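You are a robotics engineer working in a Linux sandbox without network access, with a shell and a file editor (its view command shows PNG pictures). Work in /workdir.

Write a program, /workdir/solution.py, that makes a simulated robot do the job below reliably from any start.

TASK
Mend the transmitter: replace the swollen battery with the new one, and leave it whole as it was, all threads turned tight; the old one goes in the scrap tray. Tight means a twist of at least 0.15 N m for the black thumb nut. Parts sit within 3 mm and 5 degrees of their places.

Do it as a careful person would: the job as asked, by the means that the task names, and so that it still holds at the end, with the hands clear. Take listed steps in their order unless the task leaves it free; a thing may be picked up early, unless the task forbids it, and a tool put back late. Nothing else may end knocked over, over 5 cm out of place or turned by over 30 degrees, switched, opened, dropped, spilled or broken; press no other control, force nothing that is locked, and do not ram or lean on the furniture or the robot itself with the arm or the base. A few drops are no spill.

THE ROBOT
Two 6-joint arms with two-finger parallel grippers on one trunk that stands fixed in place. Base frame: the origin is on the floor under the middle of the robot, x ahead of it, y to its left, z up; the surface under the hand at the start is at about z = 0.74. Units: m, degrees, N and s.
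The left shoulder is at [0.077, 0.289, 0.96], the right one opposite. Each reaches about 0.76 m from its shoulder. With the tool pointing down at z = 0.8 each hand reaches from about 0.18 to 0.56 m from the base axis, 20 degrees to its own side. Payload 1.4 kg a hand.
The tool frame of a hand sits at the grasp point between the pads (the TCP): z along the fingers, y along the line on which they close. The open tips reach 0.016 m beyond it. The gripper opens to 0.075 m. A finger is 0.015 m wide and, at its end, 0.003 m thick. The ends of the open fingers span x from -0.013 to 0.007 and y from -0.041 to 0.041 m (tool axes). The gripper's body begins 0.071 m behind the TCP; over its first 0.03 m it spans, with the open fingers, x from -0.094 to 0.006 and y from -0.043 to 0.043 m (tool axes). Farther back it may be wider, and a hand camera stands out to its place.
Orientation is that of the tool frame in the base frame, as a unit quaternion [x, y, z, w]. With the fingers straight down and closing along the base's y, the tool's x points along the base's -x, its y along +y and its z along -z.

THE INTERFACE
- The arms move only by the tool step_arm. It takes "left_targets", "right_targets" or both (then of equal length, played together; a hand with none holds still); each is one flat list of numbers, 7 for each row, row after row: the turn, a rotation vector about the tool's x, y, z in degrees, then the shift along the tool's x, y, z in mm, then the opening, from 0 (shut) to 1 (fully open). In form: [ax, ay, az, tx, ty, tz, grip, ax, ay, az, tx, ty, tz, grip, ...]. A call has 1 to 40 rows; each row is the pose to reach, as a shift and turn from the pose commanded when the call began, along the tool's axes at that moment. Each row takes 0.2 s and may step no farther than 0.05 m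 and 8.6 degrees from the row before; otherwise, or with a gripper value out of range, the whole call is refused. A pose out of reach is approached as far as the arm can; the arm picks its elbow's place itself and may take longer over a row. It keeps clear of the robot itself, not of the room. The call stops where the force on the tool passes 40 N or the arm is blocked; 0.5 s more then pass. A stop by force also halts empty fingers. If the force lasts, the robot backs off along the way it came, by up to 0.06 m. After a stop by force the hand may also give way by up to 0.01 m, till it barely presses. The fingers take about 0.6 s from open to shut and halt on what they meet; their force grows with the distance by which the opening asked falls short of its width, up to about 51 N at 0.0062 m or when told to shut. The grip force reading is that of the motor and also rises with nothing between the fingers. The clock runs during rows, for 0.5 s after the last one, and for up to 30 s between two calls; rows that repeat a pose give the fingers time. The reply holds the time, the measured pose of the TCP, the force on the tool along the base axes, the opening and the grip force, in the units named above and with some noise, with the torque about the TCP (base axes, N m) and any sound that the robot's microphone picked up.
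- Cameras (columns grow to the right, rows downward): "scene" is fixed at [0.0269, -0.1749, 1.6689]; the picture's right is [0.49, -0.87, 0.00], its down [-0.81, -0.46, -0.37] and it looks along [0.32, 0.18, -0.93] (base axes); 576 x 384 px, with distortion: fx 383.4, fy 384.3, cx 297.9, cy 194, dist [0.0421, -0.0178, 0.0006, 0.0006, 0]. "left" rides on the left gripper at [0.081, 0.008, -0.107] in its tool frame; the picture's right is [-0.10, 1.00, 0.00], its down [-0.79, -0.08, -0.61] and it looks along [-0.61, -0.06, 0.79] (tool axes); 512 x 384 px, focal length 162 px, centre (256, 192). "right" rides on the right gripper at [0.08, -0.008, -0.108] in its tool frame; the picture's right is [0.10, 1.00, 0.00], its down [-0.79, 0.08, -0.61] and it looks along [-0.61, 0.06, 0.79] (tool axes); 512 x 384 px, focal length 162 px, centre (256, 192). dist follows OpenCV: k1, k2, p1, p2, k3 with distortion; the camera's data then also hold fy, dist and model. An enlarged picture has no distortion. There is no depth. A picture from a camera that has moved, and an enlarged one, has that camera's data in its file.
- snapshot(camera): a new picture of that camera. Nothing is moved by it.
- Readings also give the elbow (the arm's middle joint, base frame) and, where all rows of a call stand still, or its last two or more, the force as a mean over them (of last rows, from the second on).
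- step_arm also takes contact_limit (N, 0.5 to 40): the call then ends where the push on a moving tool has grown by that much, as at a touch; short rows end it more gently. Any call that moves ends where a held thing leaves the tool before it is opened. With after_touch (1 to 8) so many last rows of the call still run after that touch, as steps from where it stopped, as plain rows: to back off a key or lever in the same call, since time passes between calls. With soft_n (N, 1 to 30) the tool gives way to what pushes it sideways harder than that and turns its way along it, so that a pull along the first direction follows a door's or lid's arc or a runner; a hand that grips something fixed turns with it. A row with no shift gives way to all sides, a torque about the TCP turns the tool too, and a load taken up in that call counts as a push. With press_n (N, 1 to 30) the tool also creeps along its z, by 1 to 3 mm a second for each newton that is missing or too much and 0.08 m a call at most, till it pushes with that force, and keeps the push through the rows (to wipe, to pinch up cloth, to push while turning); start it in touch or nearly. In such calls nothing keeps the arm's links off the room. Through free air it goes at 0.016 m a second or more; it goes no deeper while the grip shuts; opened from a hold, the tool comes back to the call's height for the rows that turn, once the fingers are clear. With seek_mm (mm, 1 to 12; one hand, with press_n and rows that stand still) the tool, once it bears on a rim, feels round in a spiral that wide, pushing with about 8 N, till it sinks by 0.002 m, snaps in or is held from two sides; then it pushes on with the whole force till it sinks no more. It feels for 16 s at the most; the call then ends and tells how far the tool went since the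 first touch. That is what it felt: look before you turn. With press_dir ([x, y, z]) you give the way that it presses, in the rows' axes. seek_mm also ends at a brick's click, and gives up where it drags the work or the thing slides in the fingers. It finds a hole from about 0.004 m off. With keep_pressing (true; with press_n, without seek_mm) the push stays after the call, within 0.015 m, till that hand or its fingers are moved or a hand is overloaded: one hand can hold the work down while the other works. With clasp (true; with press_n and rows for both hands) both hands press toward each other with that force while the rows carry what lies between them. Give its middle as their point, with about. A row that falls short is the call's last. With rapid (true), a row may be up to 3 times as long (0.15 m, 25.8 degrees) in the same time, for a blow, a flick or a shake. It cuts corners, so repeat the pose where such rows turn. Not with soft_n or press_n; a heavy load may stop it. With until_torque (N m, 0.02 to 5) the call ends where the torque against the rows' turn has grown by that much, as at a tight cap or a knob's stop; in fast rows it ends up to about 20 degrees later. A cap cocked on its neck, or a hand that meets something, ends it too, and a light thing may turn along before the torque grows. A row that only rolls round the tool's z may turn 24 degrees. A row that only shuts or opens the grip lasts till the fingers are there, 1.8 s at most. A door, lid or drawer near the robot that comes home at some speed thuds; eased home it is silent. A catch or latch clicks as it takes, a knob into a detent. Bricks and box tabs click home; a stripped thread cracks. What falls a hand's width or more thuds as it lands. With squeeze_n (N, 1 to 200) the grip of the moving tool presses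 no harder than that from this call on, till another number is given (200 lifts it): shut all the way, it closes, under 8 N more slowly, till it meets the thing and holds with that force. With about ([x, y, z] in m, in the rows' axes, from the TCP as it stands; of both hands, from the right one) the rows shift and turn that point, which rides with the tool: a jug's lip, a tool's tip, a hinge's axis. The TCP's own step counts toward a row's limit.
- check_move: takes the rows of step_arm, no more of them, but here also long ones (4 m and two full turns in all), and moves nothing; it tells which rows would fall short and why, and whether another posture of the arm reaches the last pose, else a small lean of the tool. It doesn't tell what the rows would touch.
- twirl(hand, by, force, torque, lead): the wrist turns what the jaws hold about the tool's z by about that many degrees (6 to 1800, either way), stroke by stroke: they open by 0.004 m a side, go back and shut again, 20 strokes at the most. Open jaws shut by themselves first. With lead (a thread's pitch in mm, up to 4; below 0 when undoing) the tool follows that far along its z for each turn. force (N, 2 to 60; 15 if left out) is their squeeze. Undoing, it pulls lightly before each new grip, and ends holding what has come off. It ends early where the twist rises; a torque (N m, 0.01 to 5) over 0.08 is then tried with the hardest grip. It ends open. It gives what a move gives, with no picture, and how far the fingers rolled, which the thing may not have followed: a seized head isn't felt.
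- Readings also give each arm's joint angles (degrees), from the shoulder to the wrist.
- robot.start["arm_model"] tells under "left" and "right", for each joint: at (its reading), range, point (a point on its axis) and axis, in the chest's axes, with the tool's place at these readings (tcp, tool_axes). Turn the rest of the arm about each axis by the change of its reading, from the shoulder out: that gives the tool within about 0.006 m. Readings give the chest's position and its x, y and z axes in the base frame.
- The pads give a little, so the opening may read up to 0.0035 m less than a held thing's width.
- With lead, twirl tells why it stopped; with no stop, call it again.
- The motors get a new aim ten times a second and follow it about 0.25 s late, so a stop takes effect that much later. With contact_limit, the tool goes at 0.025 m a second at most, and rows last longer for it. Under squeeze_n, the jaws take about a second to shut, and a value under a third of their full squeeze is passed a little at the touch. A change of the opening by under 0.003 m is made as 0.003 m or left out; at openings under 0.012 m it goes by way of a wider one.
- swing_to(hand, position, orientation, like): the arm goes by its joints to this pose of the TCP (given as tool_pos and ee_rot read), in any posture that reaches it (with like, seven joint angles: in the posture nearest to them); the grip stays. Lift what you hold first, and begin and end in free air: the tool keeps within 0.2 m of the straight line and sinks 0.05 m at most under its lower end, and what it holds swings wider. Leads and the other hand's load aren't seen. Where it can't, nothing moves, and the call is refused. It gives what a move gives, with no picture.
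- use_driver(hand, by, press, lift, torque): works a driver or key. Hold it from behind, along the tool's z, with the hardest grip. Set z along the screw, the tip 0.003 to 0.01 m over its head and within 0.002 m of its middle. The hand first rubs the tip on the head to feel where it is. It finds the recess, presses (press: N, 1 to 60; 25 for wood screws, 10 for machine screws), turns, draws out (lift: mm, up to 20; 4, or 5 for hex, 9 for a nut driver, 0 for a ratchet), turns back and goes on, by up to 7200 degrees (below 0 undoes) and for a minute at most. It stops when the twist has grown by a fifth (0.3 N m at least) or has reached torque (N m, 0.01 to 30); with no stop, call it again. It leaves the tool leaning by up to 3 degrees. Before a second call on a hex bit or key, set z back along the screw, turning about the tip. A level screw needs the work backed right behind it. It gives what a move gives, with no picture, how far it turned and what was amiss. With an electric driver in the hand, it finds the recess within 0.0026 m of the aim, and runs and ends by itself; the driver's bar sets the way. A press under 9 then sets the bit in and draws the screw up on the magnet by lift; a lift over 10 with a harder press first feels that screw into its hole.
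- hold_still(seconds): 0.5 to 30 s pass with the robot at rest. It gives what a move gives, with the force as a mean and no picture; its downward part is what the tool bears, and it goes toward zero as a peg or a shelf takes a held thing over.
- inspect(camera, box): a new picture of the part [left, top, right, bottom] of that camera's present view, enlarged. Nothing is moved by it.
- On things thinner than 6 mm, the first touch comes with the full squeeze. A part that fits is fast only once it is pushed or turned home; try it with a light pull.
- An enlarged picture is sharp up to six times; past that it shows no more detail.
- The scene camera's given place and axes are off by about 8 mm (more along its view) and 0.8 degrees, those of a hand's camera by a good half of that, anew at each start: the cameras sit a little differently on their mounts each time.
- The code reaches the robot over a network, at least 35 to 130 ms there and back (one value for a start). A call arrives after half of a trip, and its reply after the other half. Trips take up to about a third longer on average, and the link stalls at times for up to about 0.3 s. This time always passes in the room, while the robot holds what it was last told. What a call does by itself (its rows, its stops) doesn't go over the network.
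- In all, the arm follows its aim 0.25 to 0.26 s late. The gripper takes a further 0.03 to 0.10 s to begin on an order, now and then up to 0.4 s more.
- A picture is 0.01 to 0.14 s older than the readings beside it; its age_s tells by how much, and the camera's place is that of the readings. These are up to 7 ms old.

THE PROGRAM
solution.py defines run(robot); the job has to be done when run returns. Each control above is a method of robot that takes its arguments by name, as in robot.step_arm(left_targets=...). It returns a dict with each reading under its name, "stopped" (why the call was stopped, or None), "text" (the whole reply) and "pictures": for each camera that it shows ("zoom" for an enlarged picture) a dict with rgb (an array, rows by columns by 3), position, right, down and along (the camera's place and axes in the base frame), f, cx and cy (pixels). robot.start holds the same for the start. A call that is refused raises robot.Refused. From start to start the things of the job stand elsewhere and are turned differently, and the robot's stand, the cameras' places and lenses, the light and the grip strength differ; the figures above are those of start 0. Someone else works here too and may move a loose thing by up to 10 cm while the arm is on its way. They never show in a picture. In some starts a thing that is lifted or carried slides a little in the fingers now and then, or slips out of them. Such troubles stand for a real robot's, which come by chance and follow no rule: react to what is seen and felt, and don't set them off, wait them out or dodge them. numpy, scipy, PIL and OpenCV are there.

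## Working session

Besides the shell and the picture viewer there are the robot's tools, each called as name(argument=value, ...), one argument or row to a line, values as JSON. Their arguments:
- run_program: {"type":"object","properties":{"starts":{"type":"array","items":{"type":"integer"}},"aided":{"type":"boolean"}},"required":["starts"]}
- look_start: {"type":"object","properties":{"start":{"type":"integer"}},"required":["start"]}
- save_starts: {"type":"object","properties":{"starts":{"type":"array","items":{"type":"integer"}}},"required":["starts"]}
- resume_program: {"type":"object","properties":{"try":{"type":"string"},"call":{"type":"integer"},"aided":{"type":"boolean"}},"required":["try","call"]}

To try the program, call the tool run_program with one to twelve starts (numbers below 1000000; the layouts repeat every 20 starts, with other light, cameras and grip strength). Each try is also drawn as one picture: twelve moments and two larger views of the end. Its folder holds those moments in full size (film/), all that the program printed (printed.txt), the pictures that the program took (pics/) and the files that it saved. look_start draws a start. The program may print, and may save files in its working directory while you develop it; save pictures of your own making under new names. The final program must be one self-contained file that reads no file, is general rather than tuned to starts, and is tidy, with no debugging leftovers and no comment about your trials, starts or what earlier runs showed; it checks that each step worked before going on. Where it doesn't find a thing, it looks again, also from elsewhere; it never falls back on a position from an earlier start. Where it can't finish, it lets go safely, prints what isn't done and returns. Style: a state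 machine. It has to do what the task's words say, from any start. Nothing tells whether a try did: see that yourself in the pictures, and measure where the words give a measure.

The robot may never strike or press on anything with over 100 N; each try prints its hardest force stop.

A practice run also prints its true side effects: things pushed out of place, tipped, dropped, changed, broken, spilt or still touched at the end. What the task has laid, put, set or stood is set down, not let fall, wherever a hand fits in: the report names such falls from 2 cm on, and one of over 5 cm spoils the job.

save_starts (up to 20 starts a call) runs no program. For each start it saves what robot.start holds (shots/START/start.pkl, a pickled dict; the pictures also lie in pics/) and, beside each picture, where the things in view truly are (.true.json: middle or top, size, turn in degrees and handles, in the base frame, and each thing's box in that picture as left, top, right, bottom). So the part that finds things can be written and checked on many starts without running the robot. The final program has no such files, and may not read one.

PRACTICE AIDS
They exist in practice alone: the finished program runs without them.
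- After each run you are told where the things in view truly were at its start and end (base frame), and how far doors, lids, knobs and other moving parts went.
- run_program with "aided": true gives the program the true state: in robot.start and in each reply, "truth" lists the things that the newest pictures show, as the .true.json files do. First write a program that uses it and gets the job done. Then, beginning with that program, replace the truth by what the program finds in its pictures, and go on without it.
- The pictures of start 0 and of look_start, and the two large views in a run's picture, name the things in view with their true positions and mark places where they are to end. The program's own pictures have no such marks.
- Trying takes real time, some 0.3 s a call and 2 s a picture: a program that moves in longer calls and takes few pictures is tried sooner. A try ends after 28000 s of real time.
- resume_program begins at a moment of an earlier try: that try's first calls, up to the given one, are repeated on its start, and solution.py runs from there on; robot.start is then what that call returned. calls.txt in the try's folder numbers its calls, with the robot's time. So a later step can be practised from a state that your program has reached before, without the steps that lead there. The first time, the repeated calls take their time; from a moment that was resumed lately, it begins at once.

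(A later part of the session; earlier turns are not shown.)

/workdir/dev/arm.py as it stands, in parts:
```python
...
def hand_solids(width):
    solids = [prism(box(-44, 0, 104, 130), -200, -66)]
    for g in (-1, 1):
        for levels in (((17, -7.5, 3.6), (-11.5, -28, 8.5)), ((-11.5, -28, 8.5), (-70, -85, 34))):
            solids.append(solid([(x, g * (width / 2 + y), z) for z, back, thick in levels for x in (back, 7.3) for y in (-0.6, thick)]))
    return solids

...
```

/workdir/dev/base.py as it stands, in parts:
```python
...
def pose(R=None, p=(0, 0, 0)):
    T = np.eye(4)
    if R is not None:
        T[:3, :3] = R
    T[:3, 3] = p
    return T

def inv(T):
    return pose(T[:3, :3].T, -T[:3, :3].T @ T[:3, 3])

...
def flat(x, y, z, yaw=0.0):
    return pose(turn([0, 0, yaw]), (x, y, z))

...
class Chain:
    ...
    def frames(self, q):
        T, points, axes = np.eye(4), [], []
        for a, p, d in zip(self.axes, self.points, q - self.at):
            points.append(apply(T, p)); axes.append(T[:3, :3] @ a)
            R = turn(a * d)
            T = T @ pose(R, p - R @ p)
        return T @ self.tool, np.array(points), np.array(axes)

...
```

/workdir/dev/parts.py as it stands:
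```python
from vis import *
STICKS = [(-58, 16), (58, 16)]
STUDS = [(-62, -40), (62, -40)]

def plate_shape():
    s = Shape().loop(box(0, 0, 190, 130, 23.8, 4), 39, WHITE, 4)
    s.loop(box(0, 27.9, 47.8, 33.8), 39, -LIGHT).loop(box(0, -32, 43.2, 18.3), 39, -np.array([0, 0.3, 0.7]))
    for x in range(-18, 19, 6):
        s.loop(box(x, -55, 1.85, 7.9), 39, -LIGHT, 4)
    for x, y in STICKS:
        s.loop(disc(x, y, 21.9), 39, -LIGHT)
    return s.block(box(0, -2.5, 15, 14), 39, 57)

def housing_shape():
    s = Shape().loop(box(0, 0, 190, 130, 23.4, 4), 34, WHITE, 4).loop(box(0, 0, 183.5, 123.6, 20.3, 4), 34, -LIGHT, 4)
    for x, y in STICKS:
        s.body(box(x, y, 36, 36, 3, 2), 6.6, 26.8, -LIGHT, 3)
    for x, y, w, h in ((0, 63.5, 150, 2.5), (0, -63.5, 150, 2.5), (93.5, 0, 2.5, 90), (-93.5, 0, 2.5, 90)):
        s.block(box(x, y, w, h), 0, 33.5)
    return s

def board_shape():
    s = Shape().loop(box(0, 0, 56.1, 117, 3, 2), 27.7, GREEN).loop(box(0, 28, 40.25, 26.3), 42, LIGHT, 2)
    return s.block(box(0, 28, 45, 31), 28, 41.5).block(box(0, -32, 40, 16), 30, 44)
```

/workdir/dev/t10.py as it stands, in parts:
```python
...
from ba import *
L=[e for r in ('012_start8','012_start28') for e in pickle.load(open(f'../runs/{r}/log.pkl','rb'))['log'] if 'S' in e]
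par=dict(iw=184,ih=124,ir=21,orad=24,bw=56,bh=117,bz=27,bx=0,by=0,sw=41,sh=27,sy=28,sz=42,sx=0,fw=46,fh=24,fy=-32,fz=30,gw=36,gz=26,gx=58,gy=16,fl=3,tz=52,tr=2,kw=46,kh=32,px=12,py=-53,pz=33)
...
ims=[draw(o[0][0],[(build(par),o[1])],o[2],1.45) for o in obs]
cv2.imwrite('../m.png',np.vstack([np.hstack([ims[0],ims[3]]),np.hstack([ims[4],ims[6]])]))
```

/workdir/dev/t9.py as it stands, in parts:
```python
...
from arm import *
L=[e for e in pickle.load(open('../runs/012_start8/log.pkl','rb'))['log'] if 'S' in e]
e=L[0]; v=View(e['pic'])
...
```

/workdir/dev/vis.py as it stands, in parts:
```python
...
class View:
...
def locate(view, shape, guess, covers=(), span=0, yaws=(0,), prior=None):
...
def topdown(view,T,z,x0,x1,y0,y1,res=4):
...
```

View /workdir/m.png

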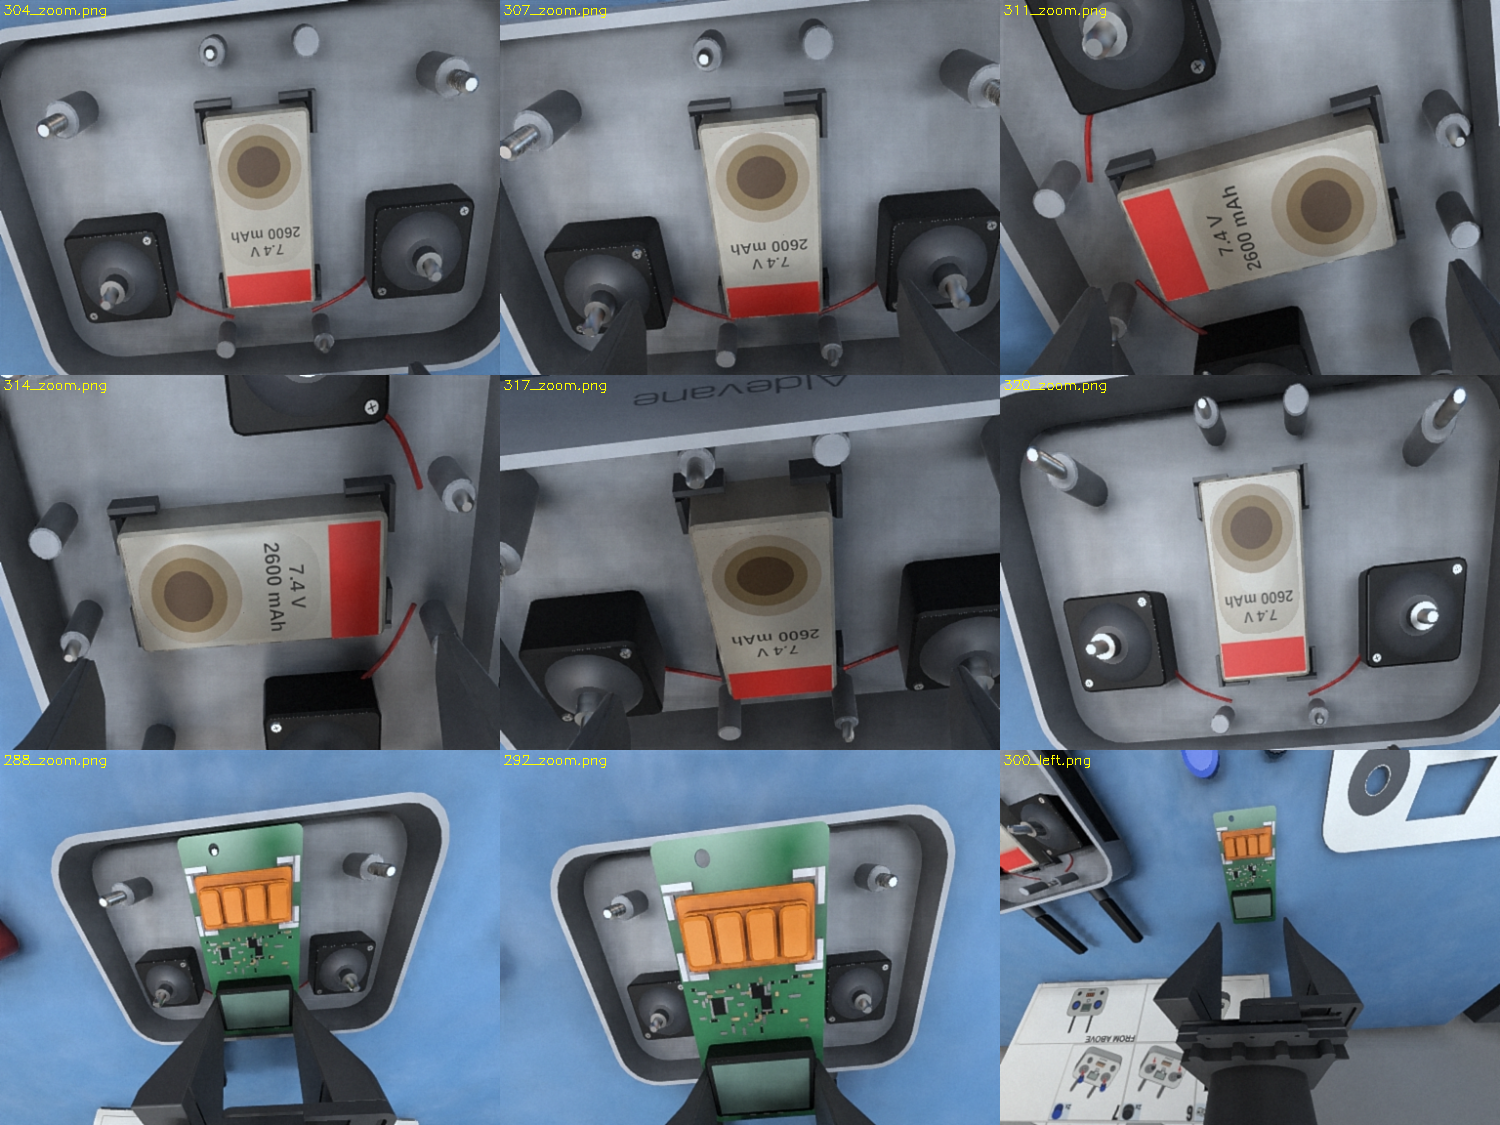

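```bash
cd /workdir
cd dev && cat > t11.py <<'E'
import pickle
from arm import *
import matplotlib; matplotlib.use('Agg'); import matplotlib.pyplot as plt
fig,ax=plt.subplots(2,3,figsize=(14,8))
for r,c in (('012_start8','r'),('013_start8','m'),('012_start28','b'),('012_start13','g'),('012_start33','k')):
    L=[e for e in pickle.load(open(f'../runs/{r}/log.pkl','rb'))['log'] if e['kind']=='go' and e['side']=='left']
    for p,e in zip(L,L[1:]):
        if 20<e['w']<24.5 and e['tool'][2,3]<815 or e['stopped'] or e['tool'][2,3]<768: continue
        dq=e['q']-p['q']; s=e['aim']-e['q']
        for j in range(6): ax.flat[j].plot(np.arcsinh(dq[j]/0.1),s[j],c+'.',ms=3)
for a in ax.flat: a.grid(); a.set_ylim(-1.4,1.4)
plt.tight_layout(); plt.savefig('../m.png',dpi=85)
L=pickle.load(open(f'../runs/012_start8/log.pkl','rb'))['log']
D=[]
for e in L:
    if e['kind']=='pic':
        m=inv(e['read'])@View(e['pic']).told
        if not D: m0=m
        D.append((View(e['pic']).told@inv(m0))[:3,3]-e['read'][:3,3])
print(np.round(D,1).T)
E
python3 t11.py
```

```text
Traceback (most recent call last):
  File "/workdir/dev/t11.py", line 3, in <module>
    import matplotlib; matplotlib.use('Agg'); import matplotlib.pyplot as plt
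    ^^^^^^^^^^^^^^^^^
ModuleNotFoundError: No module named 'matplotlib'
```

View /workdir/m.png

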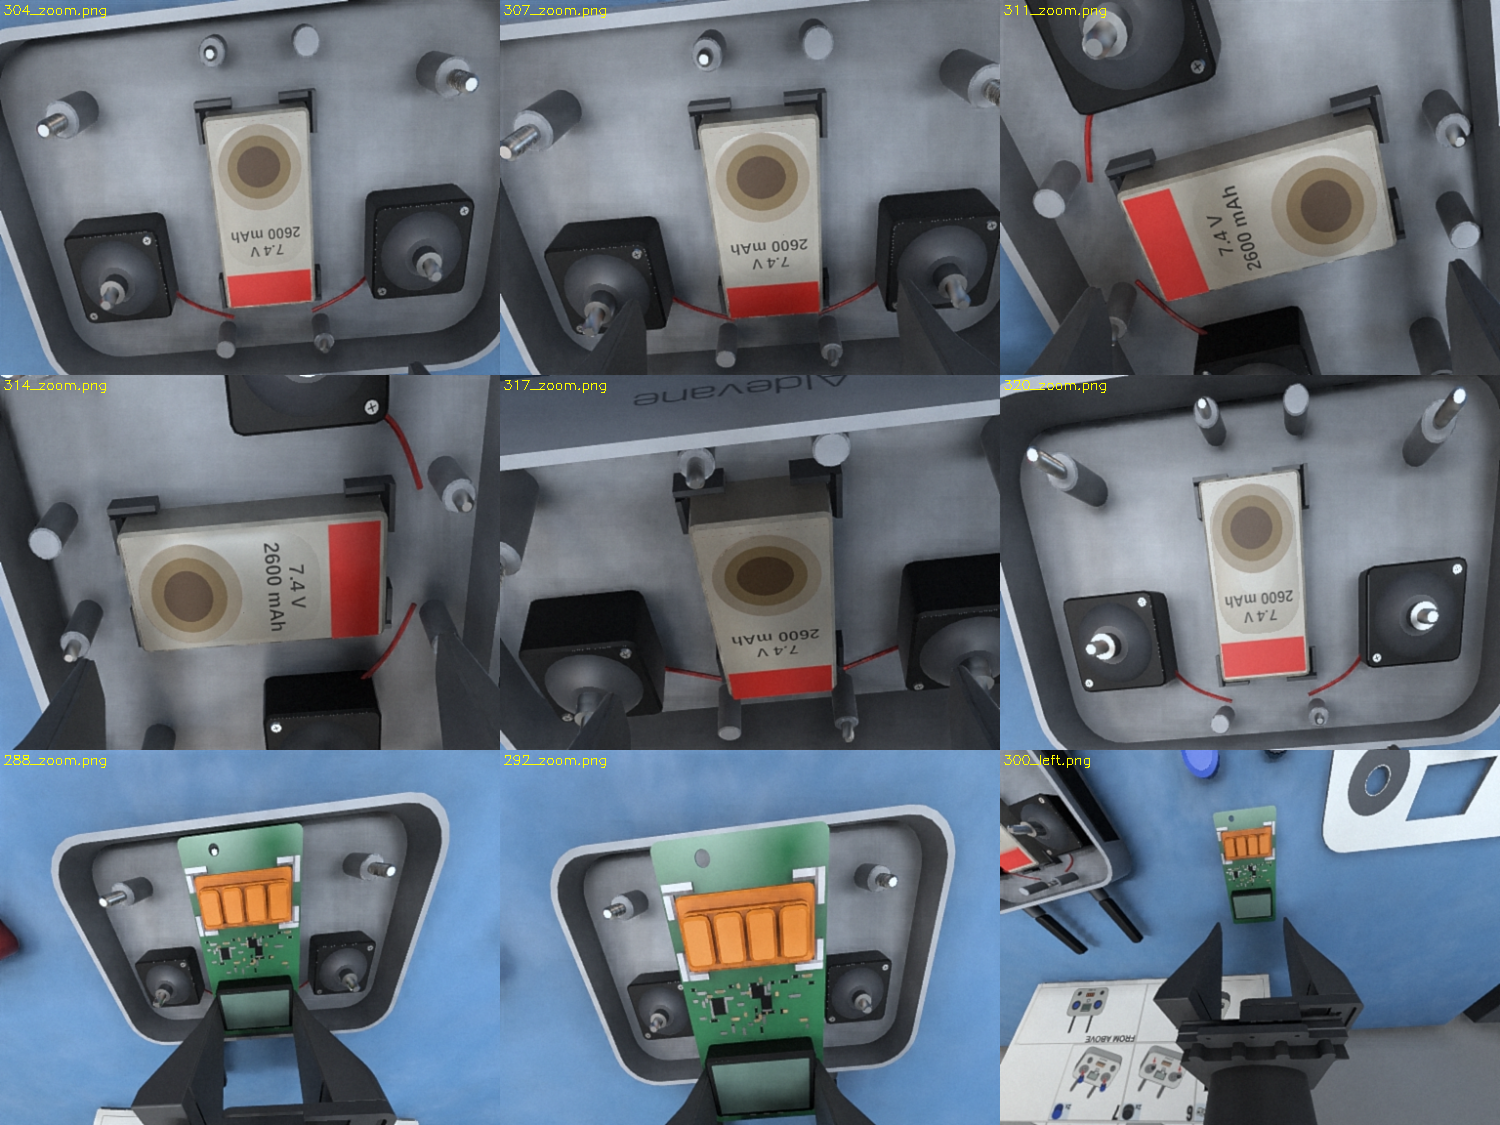

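```bash
cd /workdir/dev && cat > t11.py <<'E'
import pickle
from arm import *
np.set_printoptions(precision=2,suppress=True,linewidth=200)
R=[]
for r in ('012_start8','013_start8','012_start28','012_start13','012_start33','011_start8'):
    L=[e for e in pickle.load(open(f'../runs/{r}/log.pkl','rb'))['log'] if e['kind']=='go' and e['side']=='left']
    for p,e in zip(L,L[1:]):
        if 20<e['w']<24.5 and e['tool'][2,3]<815 or e['stopped'] or e['tool'][2,3]<768 or 14<e['w']<16: continue
        R.append(np.r_[e['q']-p['q'],e['aim']-e['q']])
R=np.array(R); B=[-99,-4,-1,-.3,-.06,.06,.3,1,4,99]
print(B)
for j in range(6):
    print(j,' | '.join('%5.2f±%.2f(%d)'%(np.median(s),1.5*np.median(np.abs(s-np.median(s))),len(s)) for a,b in zip(B,B[1:]) for s in [R[(R[:,j]>a)&(R[:,j]<=b),6+j]] if len(s)))
L=pickle.load(open(f'../runs/012_start8/log.pkl','rb'))['log']
D=[]
for e in L:
    if e['kind']=='pic':
        m=inv(e['read'])@View(e['pic']).told
        if not D: m0=m
        D.append((View(e['pic']).told@inv(m0))[:3,3]-e['read'][:3,3])
print(np.round(D,1).T[:,:30])
L=[e for e in pickle.load(open(f'../runs/013_start8/log.pkl','rb'))['log']]
for e in L[:16]:
    if e['kind']=='go': print(e['t'],e['aim'],e['aim']-e['q'],e['tool'][:3,3].round(1))
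    else: print('pic')
E
python3 t11.py 2>&1 | grep -v Warn
```

```text
[-99, -4, -1, -0.3, -0.06, 0.06, 0.3, 1, 4, 99]
0 -0.20±0.10(26) | -0.18±0.16(10) | -0.13±0.18(25) | -0.12±0.16(72) |  0.03±0.27(79) |  0.15±0.16(79) |  0.23±0.20(13) |  0.28±0.24(9) |  0.17±0.15(87)
1 -0.60±0.16(50) | -0.76±0.33(44) | -0.60±0.22(45) | -0.58±0.69(44) | -0.35±1.07(68) |  0.36±0.84(51) |  0.54±0.66(26) |  0.74±0.34(36) |  0.66±0.33(36)
2 -0.71±0.43(52) | -0.61±0.34(36) | -0.41±1.00(23) | -0.38±0.36(47) |  0.12±0.83(61) |  0.22±0.33(58) |  0.24±0.30(34) |  0.28±0.36(37) |  0.36±0.42(52)
3 -0.28±0.40(60) | -0.11±0.50(21) | -0.29±0.28(37) | -0.30±0.31(55) | -0.28±0.37(45) |  0.25±0.33(52) | -0.05±0.63(38) |  0.50±0.34(29) |  0.39±0.37(63)
4 -0.28±0.04(4) | -0.45±0.25(12) | -0.07±0.28(30) | -0.18±0.28(83) |  0.07±0.29(112) |  0.13±0.18(104) |  0.21±0.28(45) | -1.74±3.09(7) |  0.50±0.12(3)
5 -0.43±0.31(38) | -0.47±0.12(12) | -0.33±0.19(27) | -0.28±0.14(52) | -0.14±0.44(67) |  0.20±0.29(73) |  0.21±0.18(37) |  0.41±0.04(6) |  0.52±0.23(27)
[[ 0.   0.5  0.2  0.4  0.1  0.3 -0.2  0.3  0.3  0.4  0.2  0.2 -0.1 -0.   0.2  1.2  0.2 -0.3  0.5  0.3  0.3  0.4  1.6  0.4  0.1 -0.2  0.3  0.3  0.5  0.3]
 [ 0.  -0.4 -0.1 -0.1 -0.2 -0.6 -1.2 -0.8 -0.3 -0.5 -0.8  0.1  0.8  1.2  1.1  0.  -0.5 -1.1 -0.3  1.7  1.2  1.4 -0.1  0.1 -0.5  0.1 -0.3 -0.6 -0.  -0.4]
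 [-0.   0.2  0.5  0.1  0.1  0.4  0.2 -0.5  0.1  0.5  0.1  0.3 -0.1  0.  -0.4  0.4  0.1 -0.3  0.2  0.1  0.3 -0.4  0.2  0.3  0.3 -0.2  0.4  0.4 -0.   0.4]]
309.0 [15.02 40.84 84.4  55.54 89.58 22.76] [-0.12  1.06 -1.11  0.48 -0.42 -0.42] [423.9 183.4 830.8]
pic
309.9 [15.54 43.45 87.73 49.9  90.38 23.96] [ 0.18  1.07  0.38 -0.59  0.09  0.33] [425.4 182.  804.4]
pic
310.8 [15.77 43.46 86.72 49.93 90.33 23.88] [ 0.37  0.75 -0.6  -0.54  0.27  0.31] [424.5 181.3 802.9]
311.6 [15.77 43.4  86.73 49.93 90.58 23.98] [ 0.25  0.75 -0.67 -0.35  0.33  0.3 ] [424.9 180.9 802.9]
312.3 [15.76 43.41 86.72 50.03 90.5  23.86] [ 0.25  0.75 -0.65 -0.27  0.25  0.18] [425.  180.9 802.9]
313.2 [15.76 43.41 86.72 50.08 90.45 23.78] [ 0.2   0.8  -0.66 -0.25  0.2   0.05] [424.8 180.6 803.2]
314.0 [15.7  43.42 86.72 49.95 90.41 23.33] [ 0.15  0.87 -0.76 -0.25  0.12 -0.15] [425.  180.9 803.2]
314.8 [15.67 45.23 88.65 47.09 90.36 23.99] [ 0.11  0.86  0.57 -0.57  0.03  0.16] [426.6 180.3 787.9]
315.6 [15.64 45.08 88.56 47.21 89.98 23.31] [ 0.07  0.76  0.42 -0.45 -0.34 -0.42] [426.4 180.3 788. ]
316.4 [15.61 45.09 88.55 47.21 89.98 23.32] [ 0.09  0.71  0.47 -0.51 -0.2  -0.36] [426.3 180.3 787.9]
317.1 [15.76 45.08 88.56 47.2  90.56 23.4 ] [ 0.24  0.7   0.48 -0.52  0.38 -0.28] [426.3 180.3 787.9]
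317.9 [15.76 45.08 88.56 47.2  90.56 23.45] [ 0.16  0.64  0.56 -0.62  0.17 -0.31] [426.2 180.3 787.8]
318.7 [15.36 45.07 88.57 47.19 89.98 23.32] [-0.21  0.65  0.54 -0.62 -0.42 -0.41] [426.2 180.6 787.8]
pic
```

```bash
cd /workdir/dev && cat > t12.py <<'E'
import pickle,json,glob
from arm import *
L=[e for e in pickle.load(open('../runs/012_start8/log.pkl','rb'))['log'] if e['kind']=='pic']
print(len(L),{k:v for k,v in L[3]['pic'].items() if k!='rgb'})
print([(i,round(e['w']),int(e['tool'][2,3]-740)) for i,e in enumerate(L)])
ims=[L[i]['pic']['rgb'] for i in (4,5,15,16,24,25)]
im=np.vstack([np.hstack(ims[:3]),np.hstack(ims[3:])])[...,::-1]
cv2.imwrite('../m.png',im)
E
python3 t12.py
```

```text
37 {'position': array([0.3394, 0.2286, 0.9056]), 'right': array([-0.0612,  0.9982,  0.007 ]), 'down': array([0.7892, 0.044 , 0.6126]), 'along': array([ 0.6111,  0.043 , -0.7904]), 'f': 305.9, 'cx': 409.2, 'cy': 266.7, 'age_s': 0.019}
[(0, 75, 222), (1, 38, 131), (2, 38, 100), (3, 38, 57), (4, 24, 77), (5, 38, 38), (6, 38, 100), (7, 38, 58), (8, 24, 74), (9, 38, 39), (10, 38, 100), (11, 38, 59), (12, 38, 57), (13, 36, 59), (14, 36, 61), (15, 22, 86), (16, 38, 41), (17, 38, 101), (18, 38, 59), (19, 35, 57), (20, 36, 59), (21, 36, 61), (22, 21, 84), (23, 38, 41), (24, 38, 111), (25, 38, 63), (26, 38, 76), (27, 30, 60), (28, 15, 60), (29, 15, 67), (30, 15, 76), (31, 15, 107), (32, 75, 131), (33, 75, 82), (34, 75, 89), (35, 75, 88), (36, 75, 80)]
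```

View /workdir/m.png

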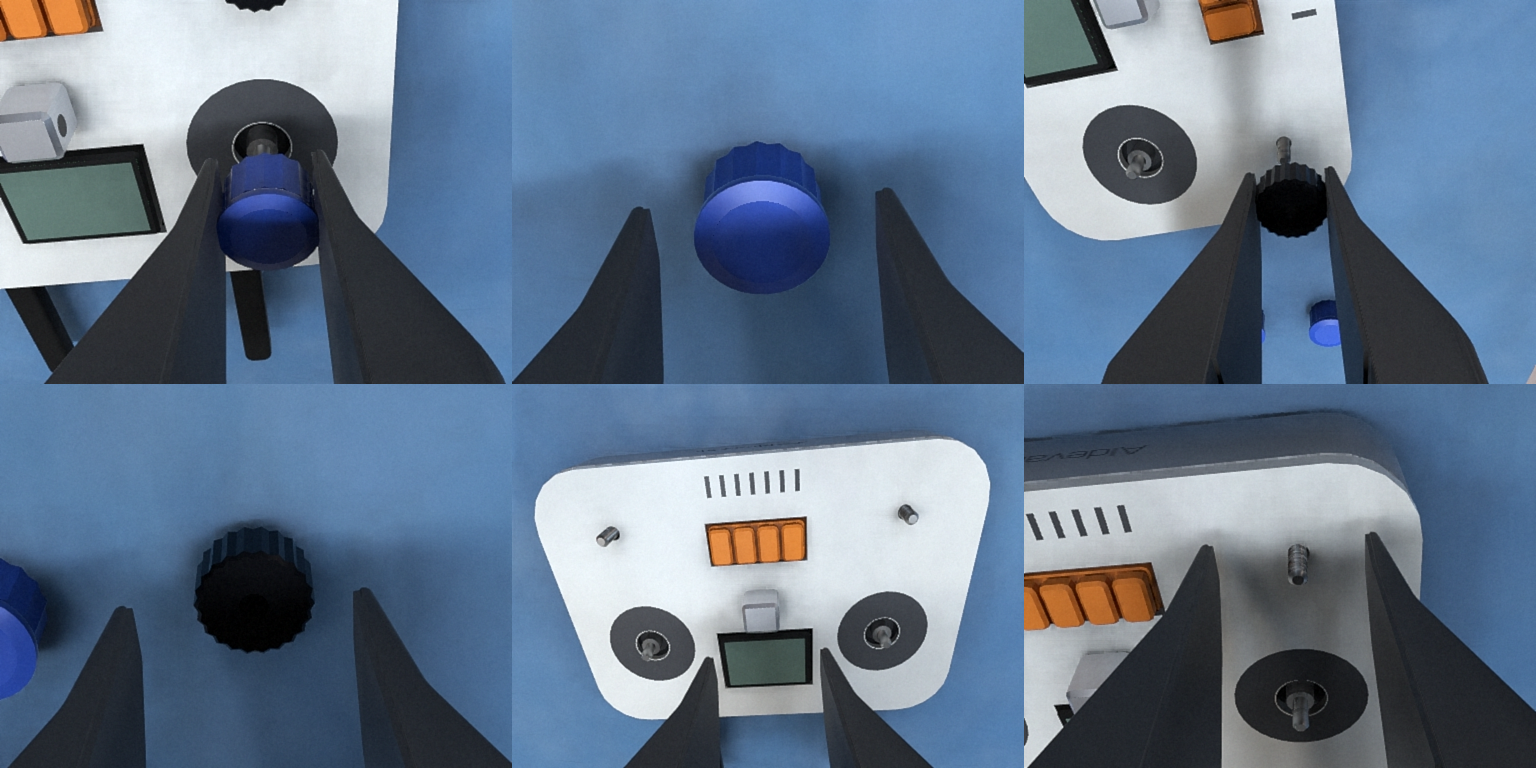

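```bash
cd /workdir/dev && cat > t13.py <<'E'
import pickle
from arm import *
from parts import *
L=[e for e in pickle.load(open('../runs/012_start8/log.pkl','rb'))['log'] if e['kind']=='pic']
S=[e for e in L if 'S' in e][0]['S']
def fitted(e,shape,dz=0,S=S):
    v=View(e['pic']); T=inv(e['tool']@e['mount'])@S@pose(None,(0,0,dz)); T,q=locate(v,shape,T,[(hand_solids(e['w']),inv(e['mount']))],8); print(q,inv(T)[:3,3].round(1)); return v,T
v,T=fitted(L[30],plate_shape(),17); a=topdown(v,T,39,-72,-52,-50,-30,15)
v,T=fitted(L[25],plate_shape()); b=topdown(v,T,39,-72,-52,-48,-28,15)
v,T=fitted(L[26],plate_shape()); c=topdown(v,T,39,-68,-48,12,32,15)
M=[e for e in pickle.load(open('../runs/013_start8/log.pkl','rb'))['log'] if e['kind']=='pic']
def two(i):
    v,T=fitted(M[i],housing_shape(),0,M[i]['S']); return View(M[i+1]['pic']),T,v
e=M[6]; v=View(e['pic']); T,q=locate(v,board_shape(),inv(e['tool']@e['mount'])@e['S']@pose(None,(-0,-1,60)),[(hand_solids(e['w']),inv(e['mount']))],8); print(q)
d=topdown(v,T,27.7,2,22,-63,-43,15)
v,T,w=two(17); e1=topdown(v,T,13,-30,30,-45,45,7)
v,T,w=two(13); e2=topdown(v,T,13,-30,30,-45,45,7)
v,T,w=two(15); e3=topdown(v,T,13,-30,21,-45,45,7)
top=np.hstack([a,b,c,d]); bot=np.hstack([e1,e2,e3]); W=min(top.shape[1],bot.shape[1])
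cv2.imwrite('../m.png',np.vstack([top[:,:W],bot[:,:W]]))
E
python3 t13.py
```

```text
1.0 [ -7.1 -83.5 167.1]
0.924281200844732 [ -66.9 -123.9  172.5]
0.9834710743801653 [-64.3 -69.2 185.3]
0.9648124228432678
0.9975669099756691 [-13.    8.1 217. ]
0.9640313118684332 [-79.8   9.8 188.6]
0.9785835232303712 [  -8.6 -136.2  156.4]
```

View /workdir/m.png

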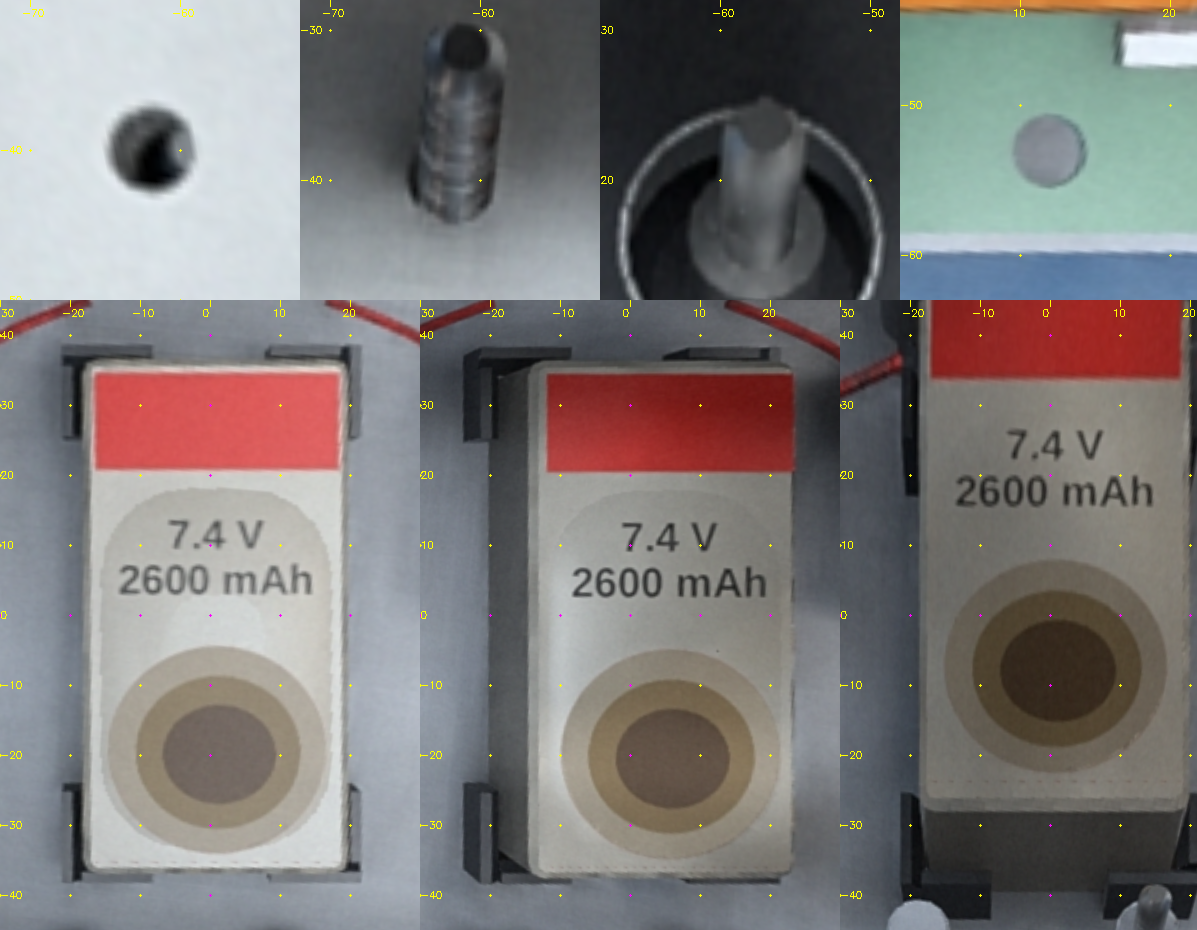

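```bash
cd /workdir
cd dev && cat > t14.py <<'E'
import pickle,json,glob
from lay import *
np.set_printoptions(precision=2,suppress=True,linewidth=200)
crops={'new battery':[],'scrap tray':[]}; stats={}
for k in range(20):
    st=pickle.load(open(f'../shots/{k}/start.pkl','rb'))
    for cam in('left','right'):
        rgb=st['pictures'][cam]['rgb']; d=json.load(open(glob.glob(f'../shots/{k}/pics/*{cam}.true.json')[0])); d=d if isinstance(d,list) else d.get('things',d)
        f=rgb.astype(float)+4; c=np.dstack([np.log(f[...,0]/f[...,1]),np.log(f[...,2]/f[...,1]),np.log(f.max(2))])
        tb=(c[...,0]<-.15)&(c[...,1]>.12); ref=np.median(c[tb],0); stats.setdefault('table',[]).append(ref); stats.setdefault('tlo',[]).append(np.percentile(c[tb],3,axis=0)-ref); stats.setdefault('thi',[]).append(np.percentile(c[tb],97,axis=0)-ref)
        for t in d:
            b=t.get('box'); 
            if b is None: continue
            l,u,r,w=b; sub=(c-ref)[int(u):int(w),int(l):int(r)].reshape(-1,3)
            if len(sub)<30: continue
            n=t['name']; key={'new battery':-sub[:,1]-sub[:,0],'scrap tray':sub[:,0],'orange key pad':-sub[:,1],'blue stick knob':sub[:,1],'black thumb nut':-sub[:,2],'white face plate':sub[:,2]}.get(n)
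            if key is not None: stats.setdefault(n,[]).append(np.median(sub[key>np.percentile(key,75)],0))
            if n in crops and r-l>35 and u>0 and l>0:
                m=int(max(r-l,w-u)/2+6); x,y=int((l+r)/2),int((u+w)/2); crops[n].append(cv2.resize(cv2.getRectSubPix(rgb,(2*m,2*m),(x,y)),(250,250),interpolation=cv2.INTER_CUBIC))
for n,v in stats.items(): print(n,len(v),np.percentile(v,10,axis=0),np.median(v,0),np.percentile(v,90,axis=0))
cv2.imwrite('../m.png',np.vstack([np.hstack(crops['new battery'][:6]),np.hstack(crops['scrap tray'][:6])])[...,::-1])
E
python3 t14.py
```

```text
table 40 [-0.29  0.19  5.02] [-0.26  0.21  5.15] [-0.23  0.25  5.29]
tlo 40 [-0.08 -0.06 -1.01] [-0.07 -0.04 -0.39] [-0.05 -0.03 -0.27]
thi 40 [0.06 0.04 0.09] [0.07 0.05 0.11] [0.09 0.06 0.14]
orange key pad 39 [ 0.78 -1.04 -0.03] [ 0.83 -0.93  0.14] [ 0.89 -0.84  0.27]
white face plate 40 [nan nan nan] [nan nan nan] [nan nan nan]
new battery 38 [-0.52 -0.73 -0.77] [-0.47 -0.67 -0.09] [-0.27 -0.58 -0.01]
black thumb nut 76 [ 0.2  -0.24 -2.66] [ 0.29 -0.16 -2.15] [ 0.38 -0.09 -1.51]
blue stick knob 67 [-0.2   0.47 -0.31] [-0.12  0.52  0.07] [-0.05  0.57  0.15]
scrap tray 40 [ 1.28 -0.36 -0.44] [ 1.42 -0.33 -0.26] [ 1.5  -0.3  -0.05]
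numpy/_core/fromnumeric.py:3860: RuntimeWarning: Mean of empty slice.
  return _methods._mean(a, axis=axis, dtype=dtype,
numpy/_core/_methods.py:136: RuntimeWarning: invalid value encountered in divide
  ret = um.true_divide(
Traceback (most recent call last):
  File "/workdir/dev/t14.py", line 21, in <module>
    cv2.imwrite('../m.png',np.vstack([np.hstack(crops['new battery'][:6]),np.hstack(crops['scrap tray'][:6])])[...,::-1])
                           ~~~~~~~~~^^^^^^^^^^^^^^^^^^^^^^^^^^^^^^^^^^^^^^^^^^^^^^^^^^^^^^^^^^^^^^^^^^^^^^^^^^
ValueError: all the input array dimensions except for the concatenation axis must match exactly, but along dimension 1, the array at index 0 has size 1000 and the array at index 1 has size 1500
```

View /workdir/m.png

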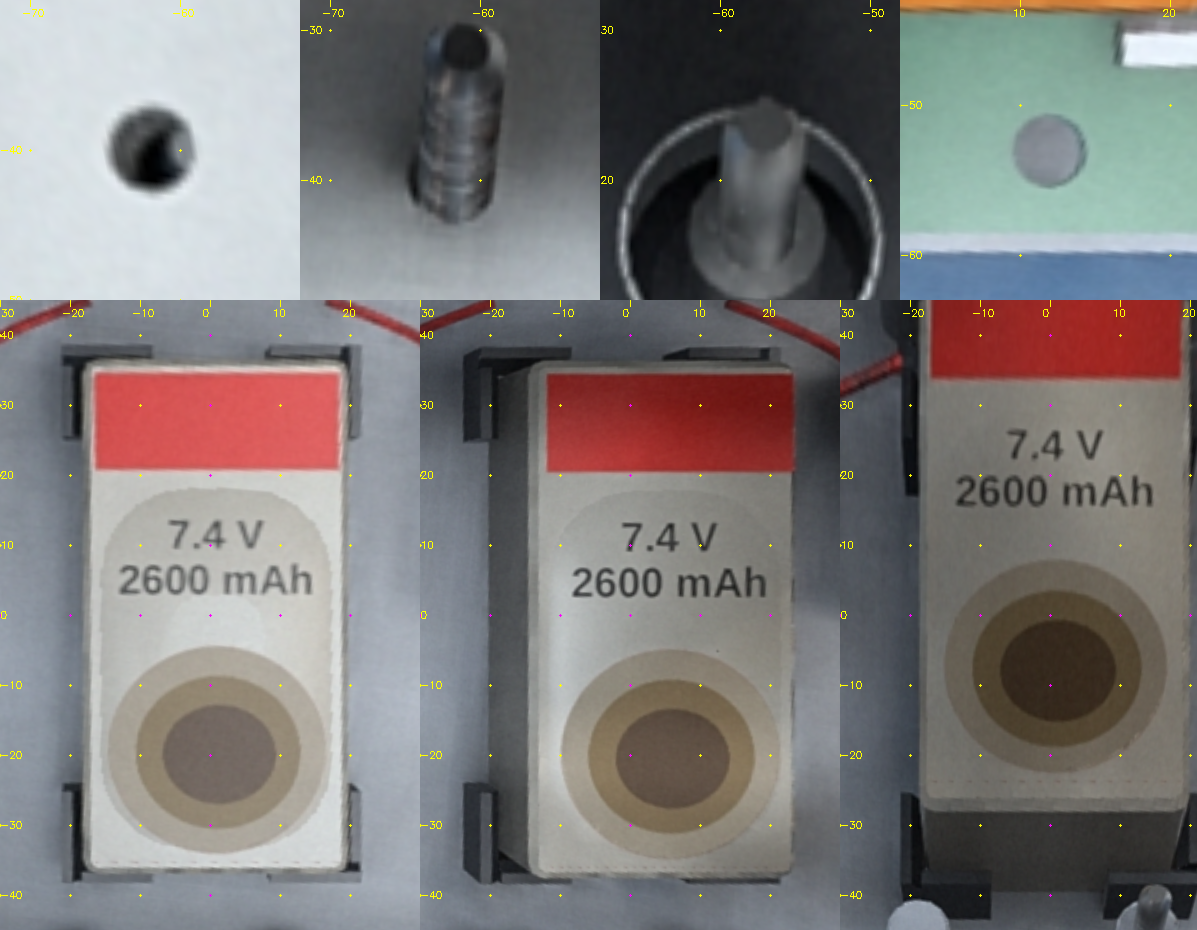

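```bash
cd /workdir
cd dev && python3 - <<'E'
import pickle
from base import *
np.set_printoptions(precision=3,suppress=True,linewidth=200)
for k,side in ((0,'left'),(7,'right')):
    st=pickle.load(open(f'../shots/{k}/start.pkl','rb')); c=Chain(st,side)
    T,P,A=c.frames(np.array([0,0,90,90,90,0.])); print(P.round(1),A,T,sep='\n')
print([ (k,pickle.load(open(f'../shots/{k}/start.pkl','rb'))['chest position']) for k in range(0,20,3)])
E
```

```text
[[  60.1  300.1  919.1]
 [  80.1  300.   960. ]
 [  80.2  300.  1224. ]
 [ 325.1  299.9 1284. ]
 [ 364.6  300.  1210. ]
 [ 325.2  300.  1174.7]]
[[ 0.  0. -1.]
 [ 0.  1.  0.]
 [ 0.  1. -0.]
 [ 0.  1. -0.]
 [ 1. -0. -0.]
 [ 0.  0.  1.]]
[[  -1.       0.      -0.     281.079]
 [   0.       1.       0.     299.975]
 [   0.       0.      -1.    1043.722]
 [   0.       0.       0.       1.   ]]
[[  59.9 -300.   919.1]
 [  79.9 -300.   960. ]
 [  79.9 -300.  1224. ]
 [ 324.9 -300.1 1284. ]
 [ 364.4 -300.1 1210. ]
 [ 324.9 -300.1 1174.7]]
[[ 0.  0.  1.]
 [ 0.  1.  0.]
 [ 0.  1.  0.]
 [ 0.  1.  0.]
 [-1.  0. -0.]
 [ 0.  0. -1.]]
[[  -1.       0.       0.     280.882]
 [   0.       1.       0.    -300.116]
 [  -0.       0.      -1.    1043.673]
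 [   0.       0.       0.       1.   ]]
[(0, [-0.0, 0.0001, 0.96]), (3, [-0.0002, -0.0, 0.96]), (6, [-0.0001, -0.0001, 0.96]), (9, [-0.0, -0.0001, 0.9601]), (12, [-0.0, -0.0001, 0.96]), (15, [0.0, 0.0, 0.9601]), (18, [-0.0001, -0.0001, 0.9599])]
```

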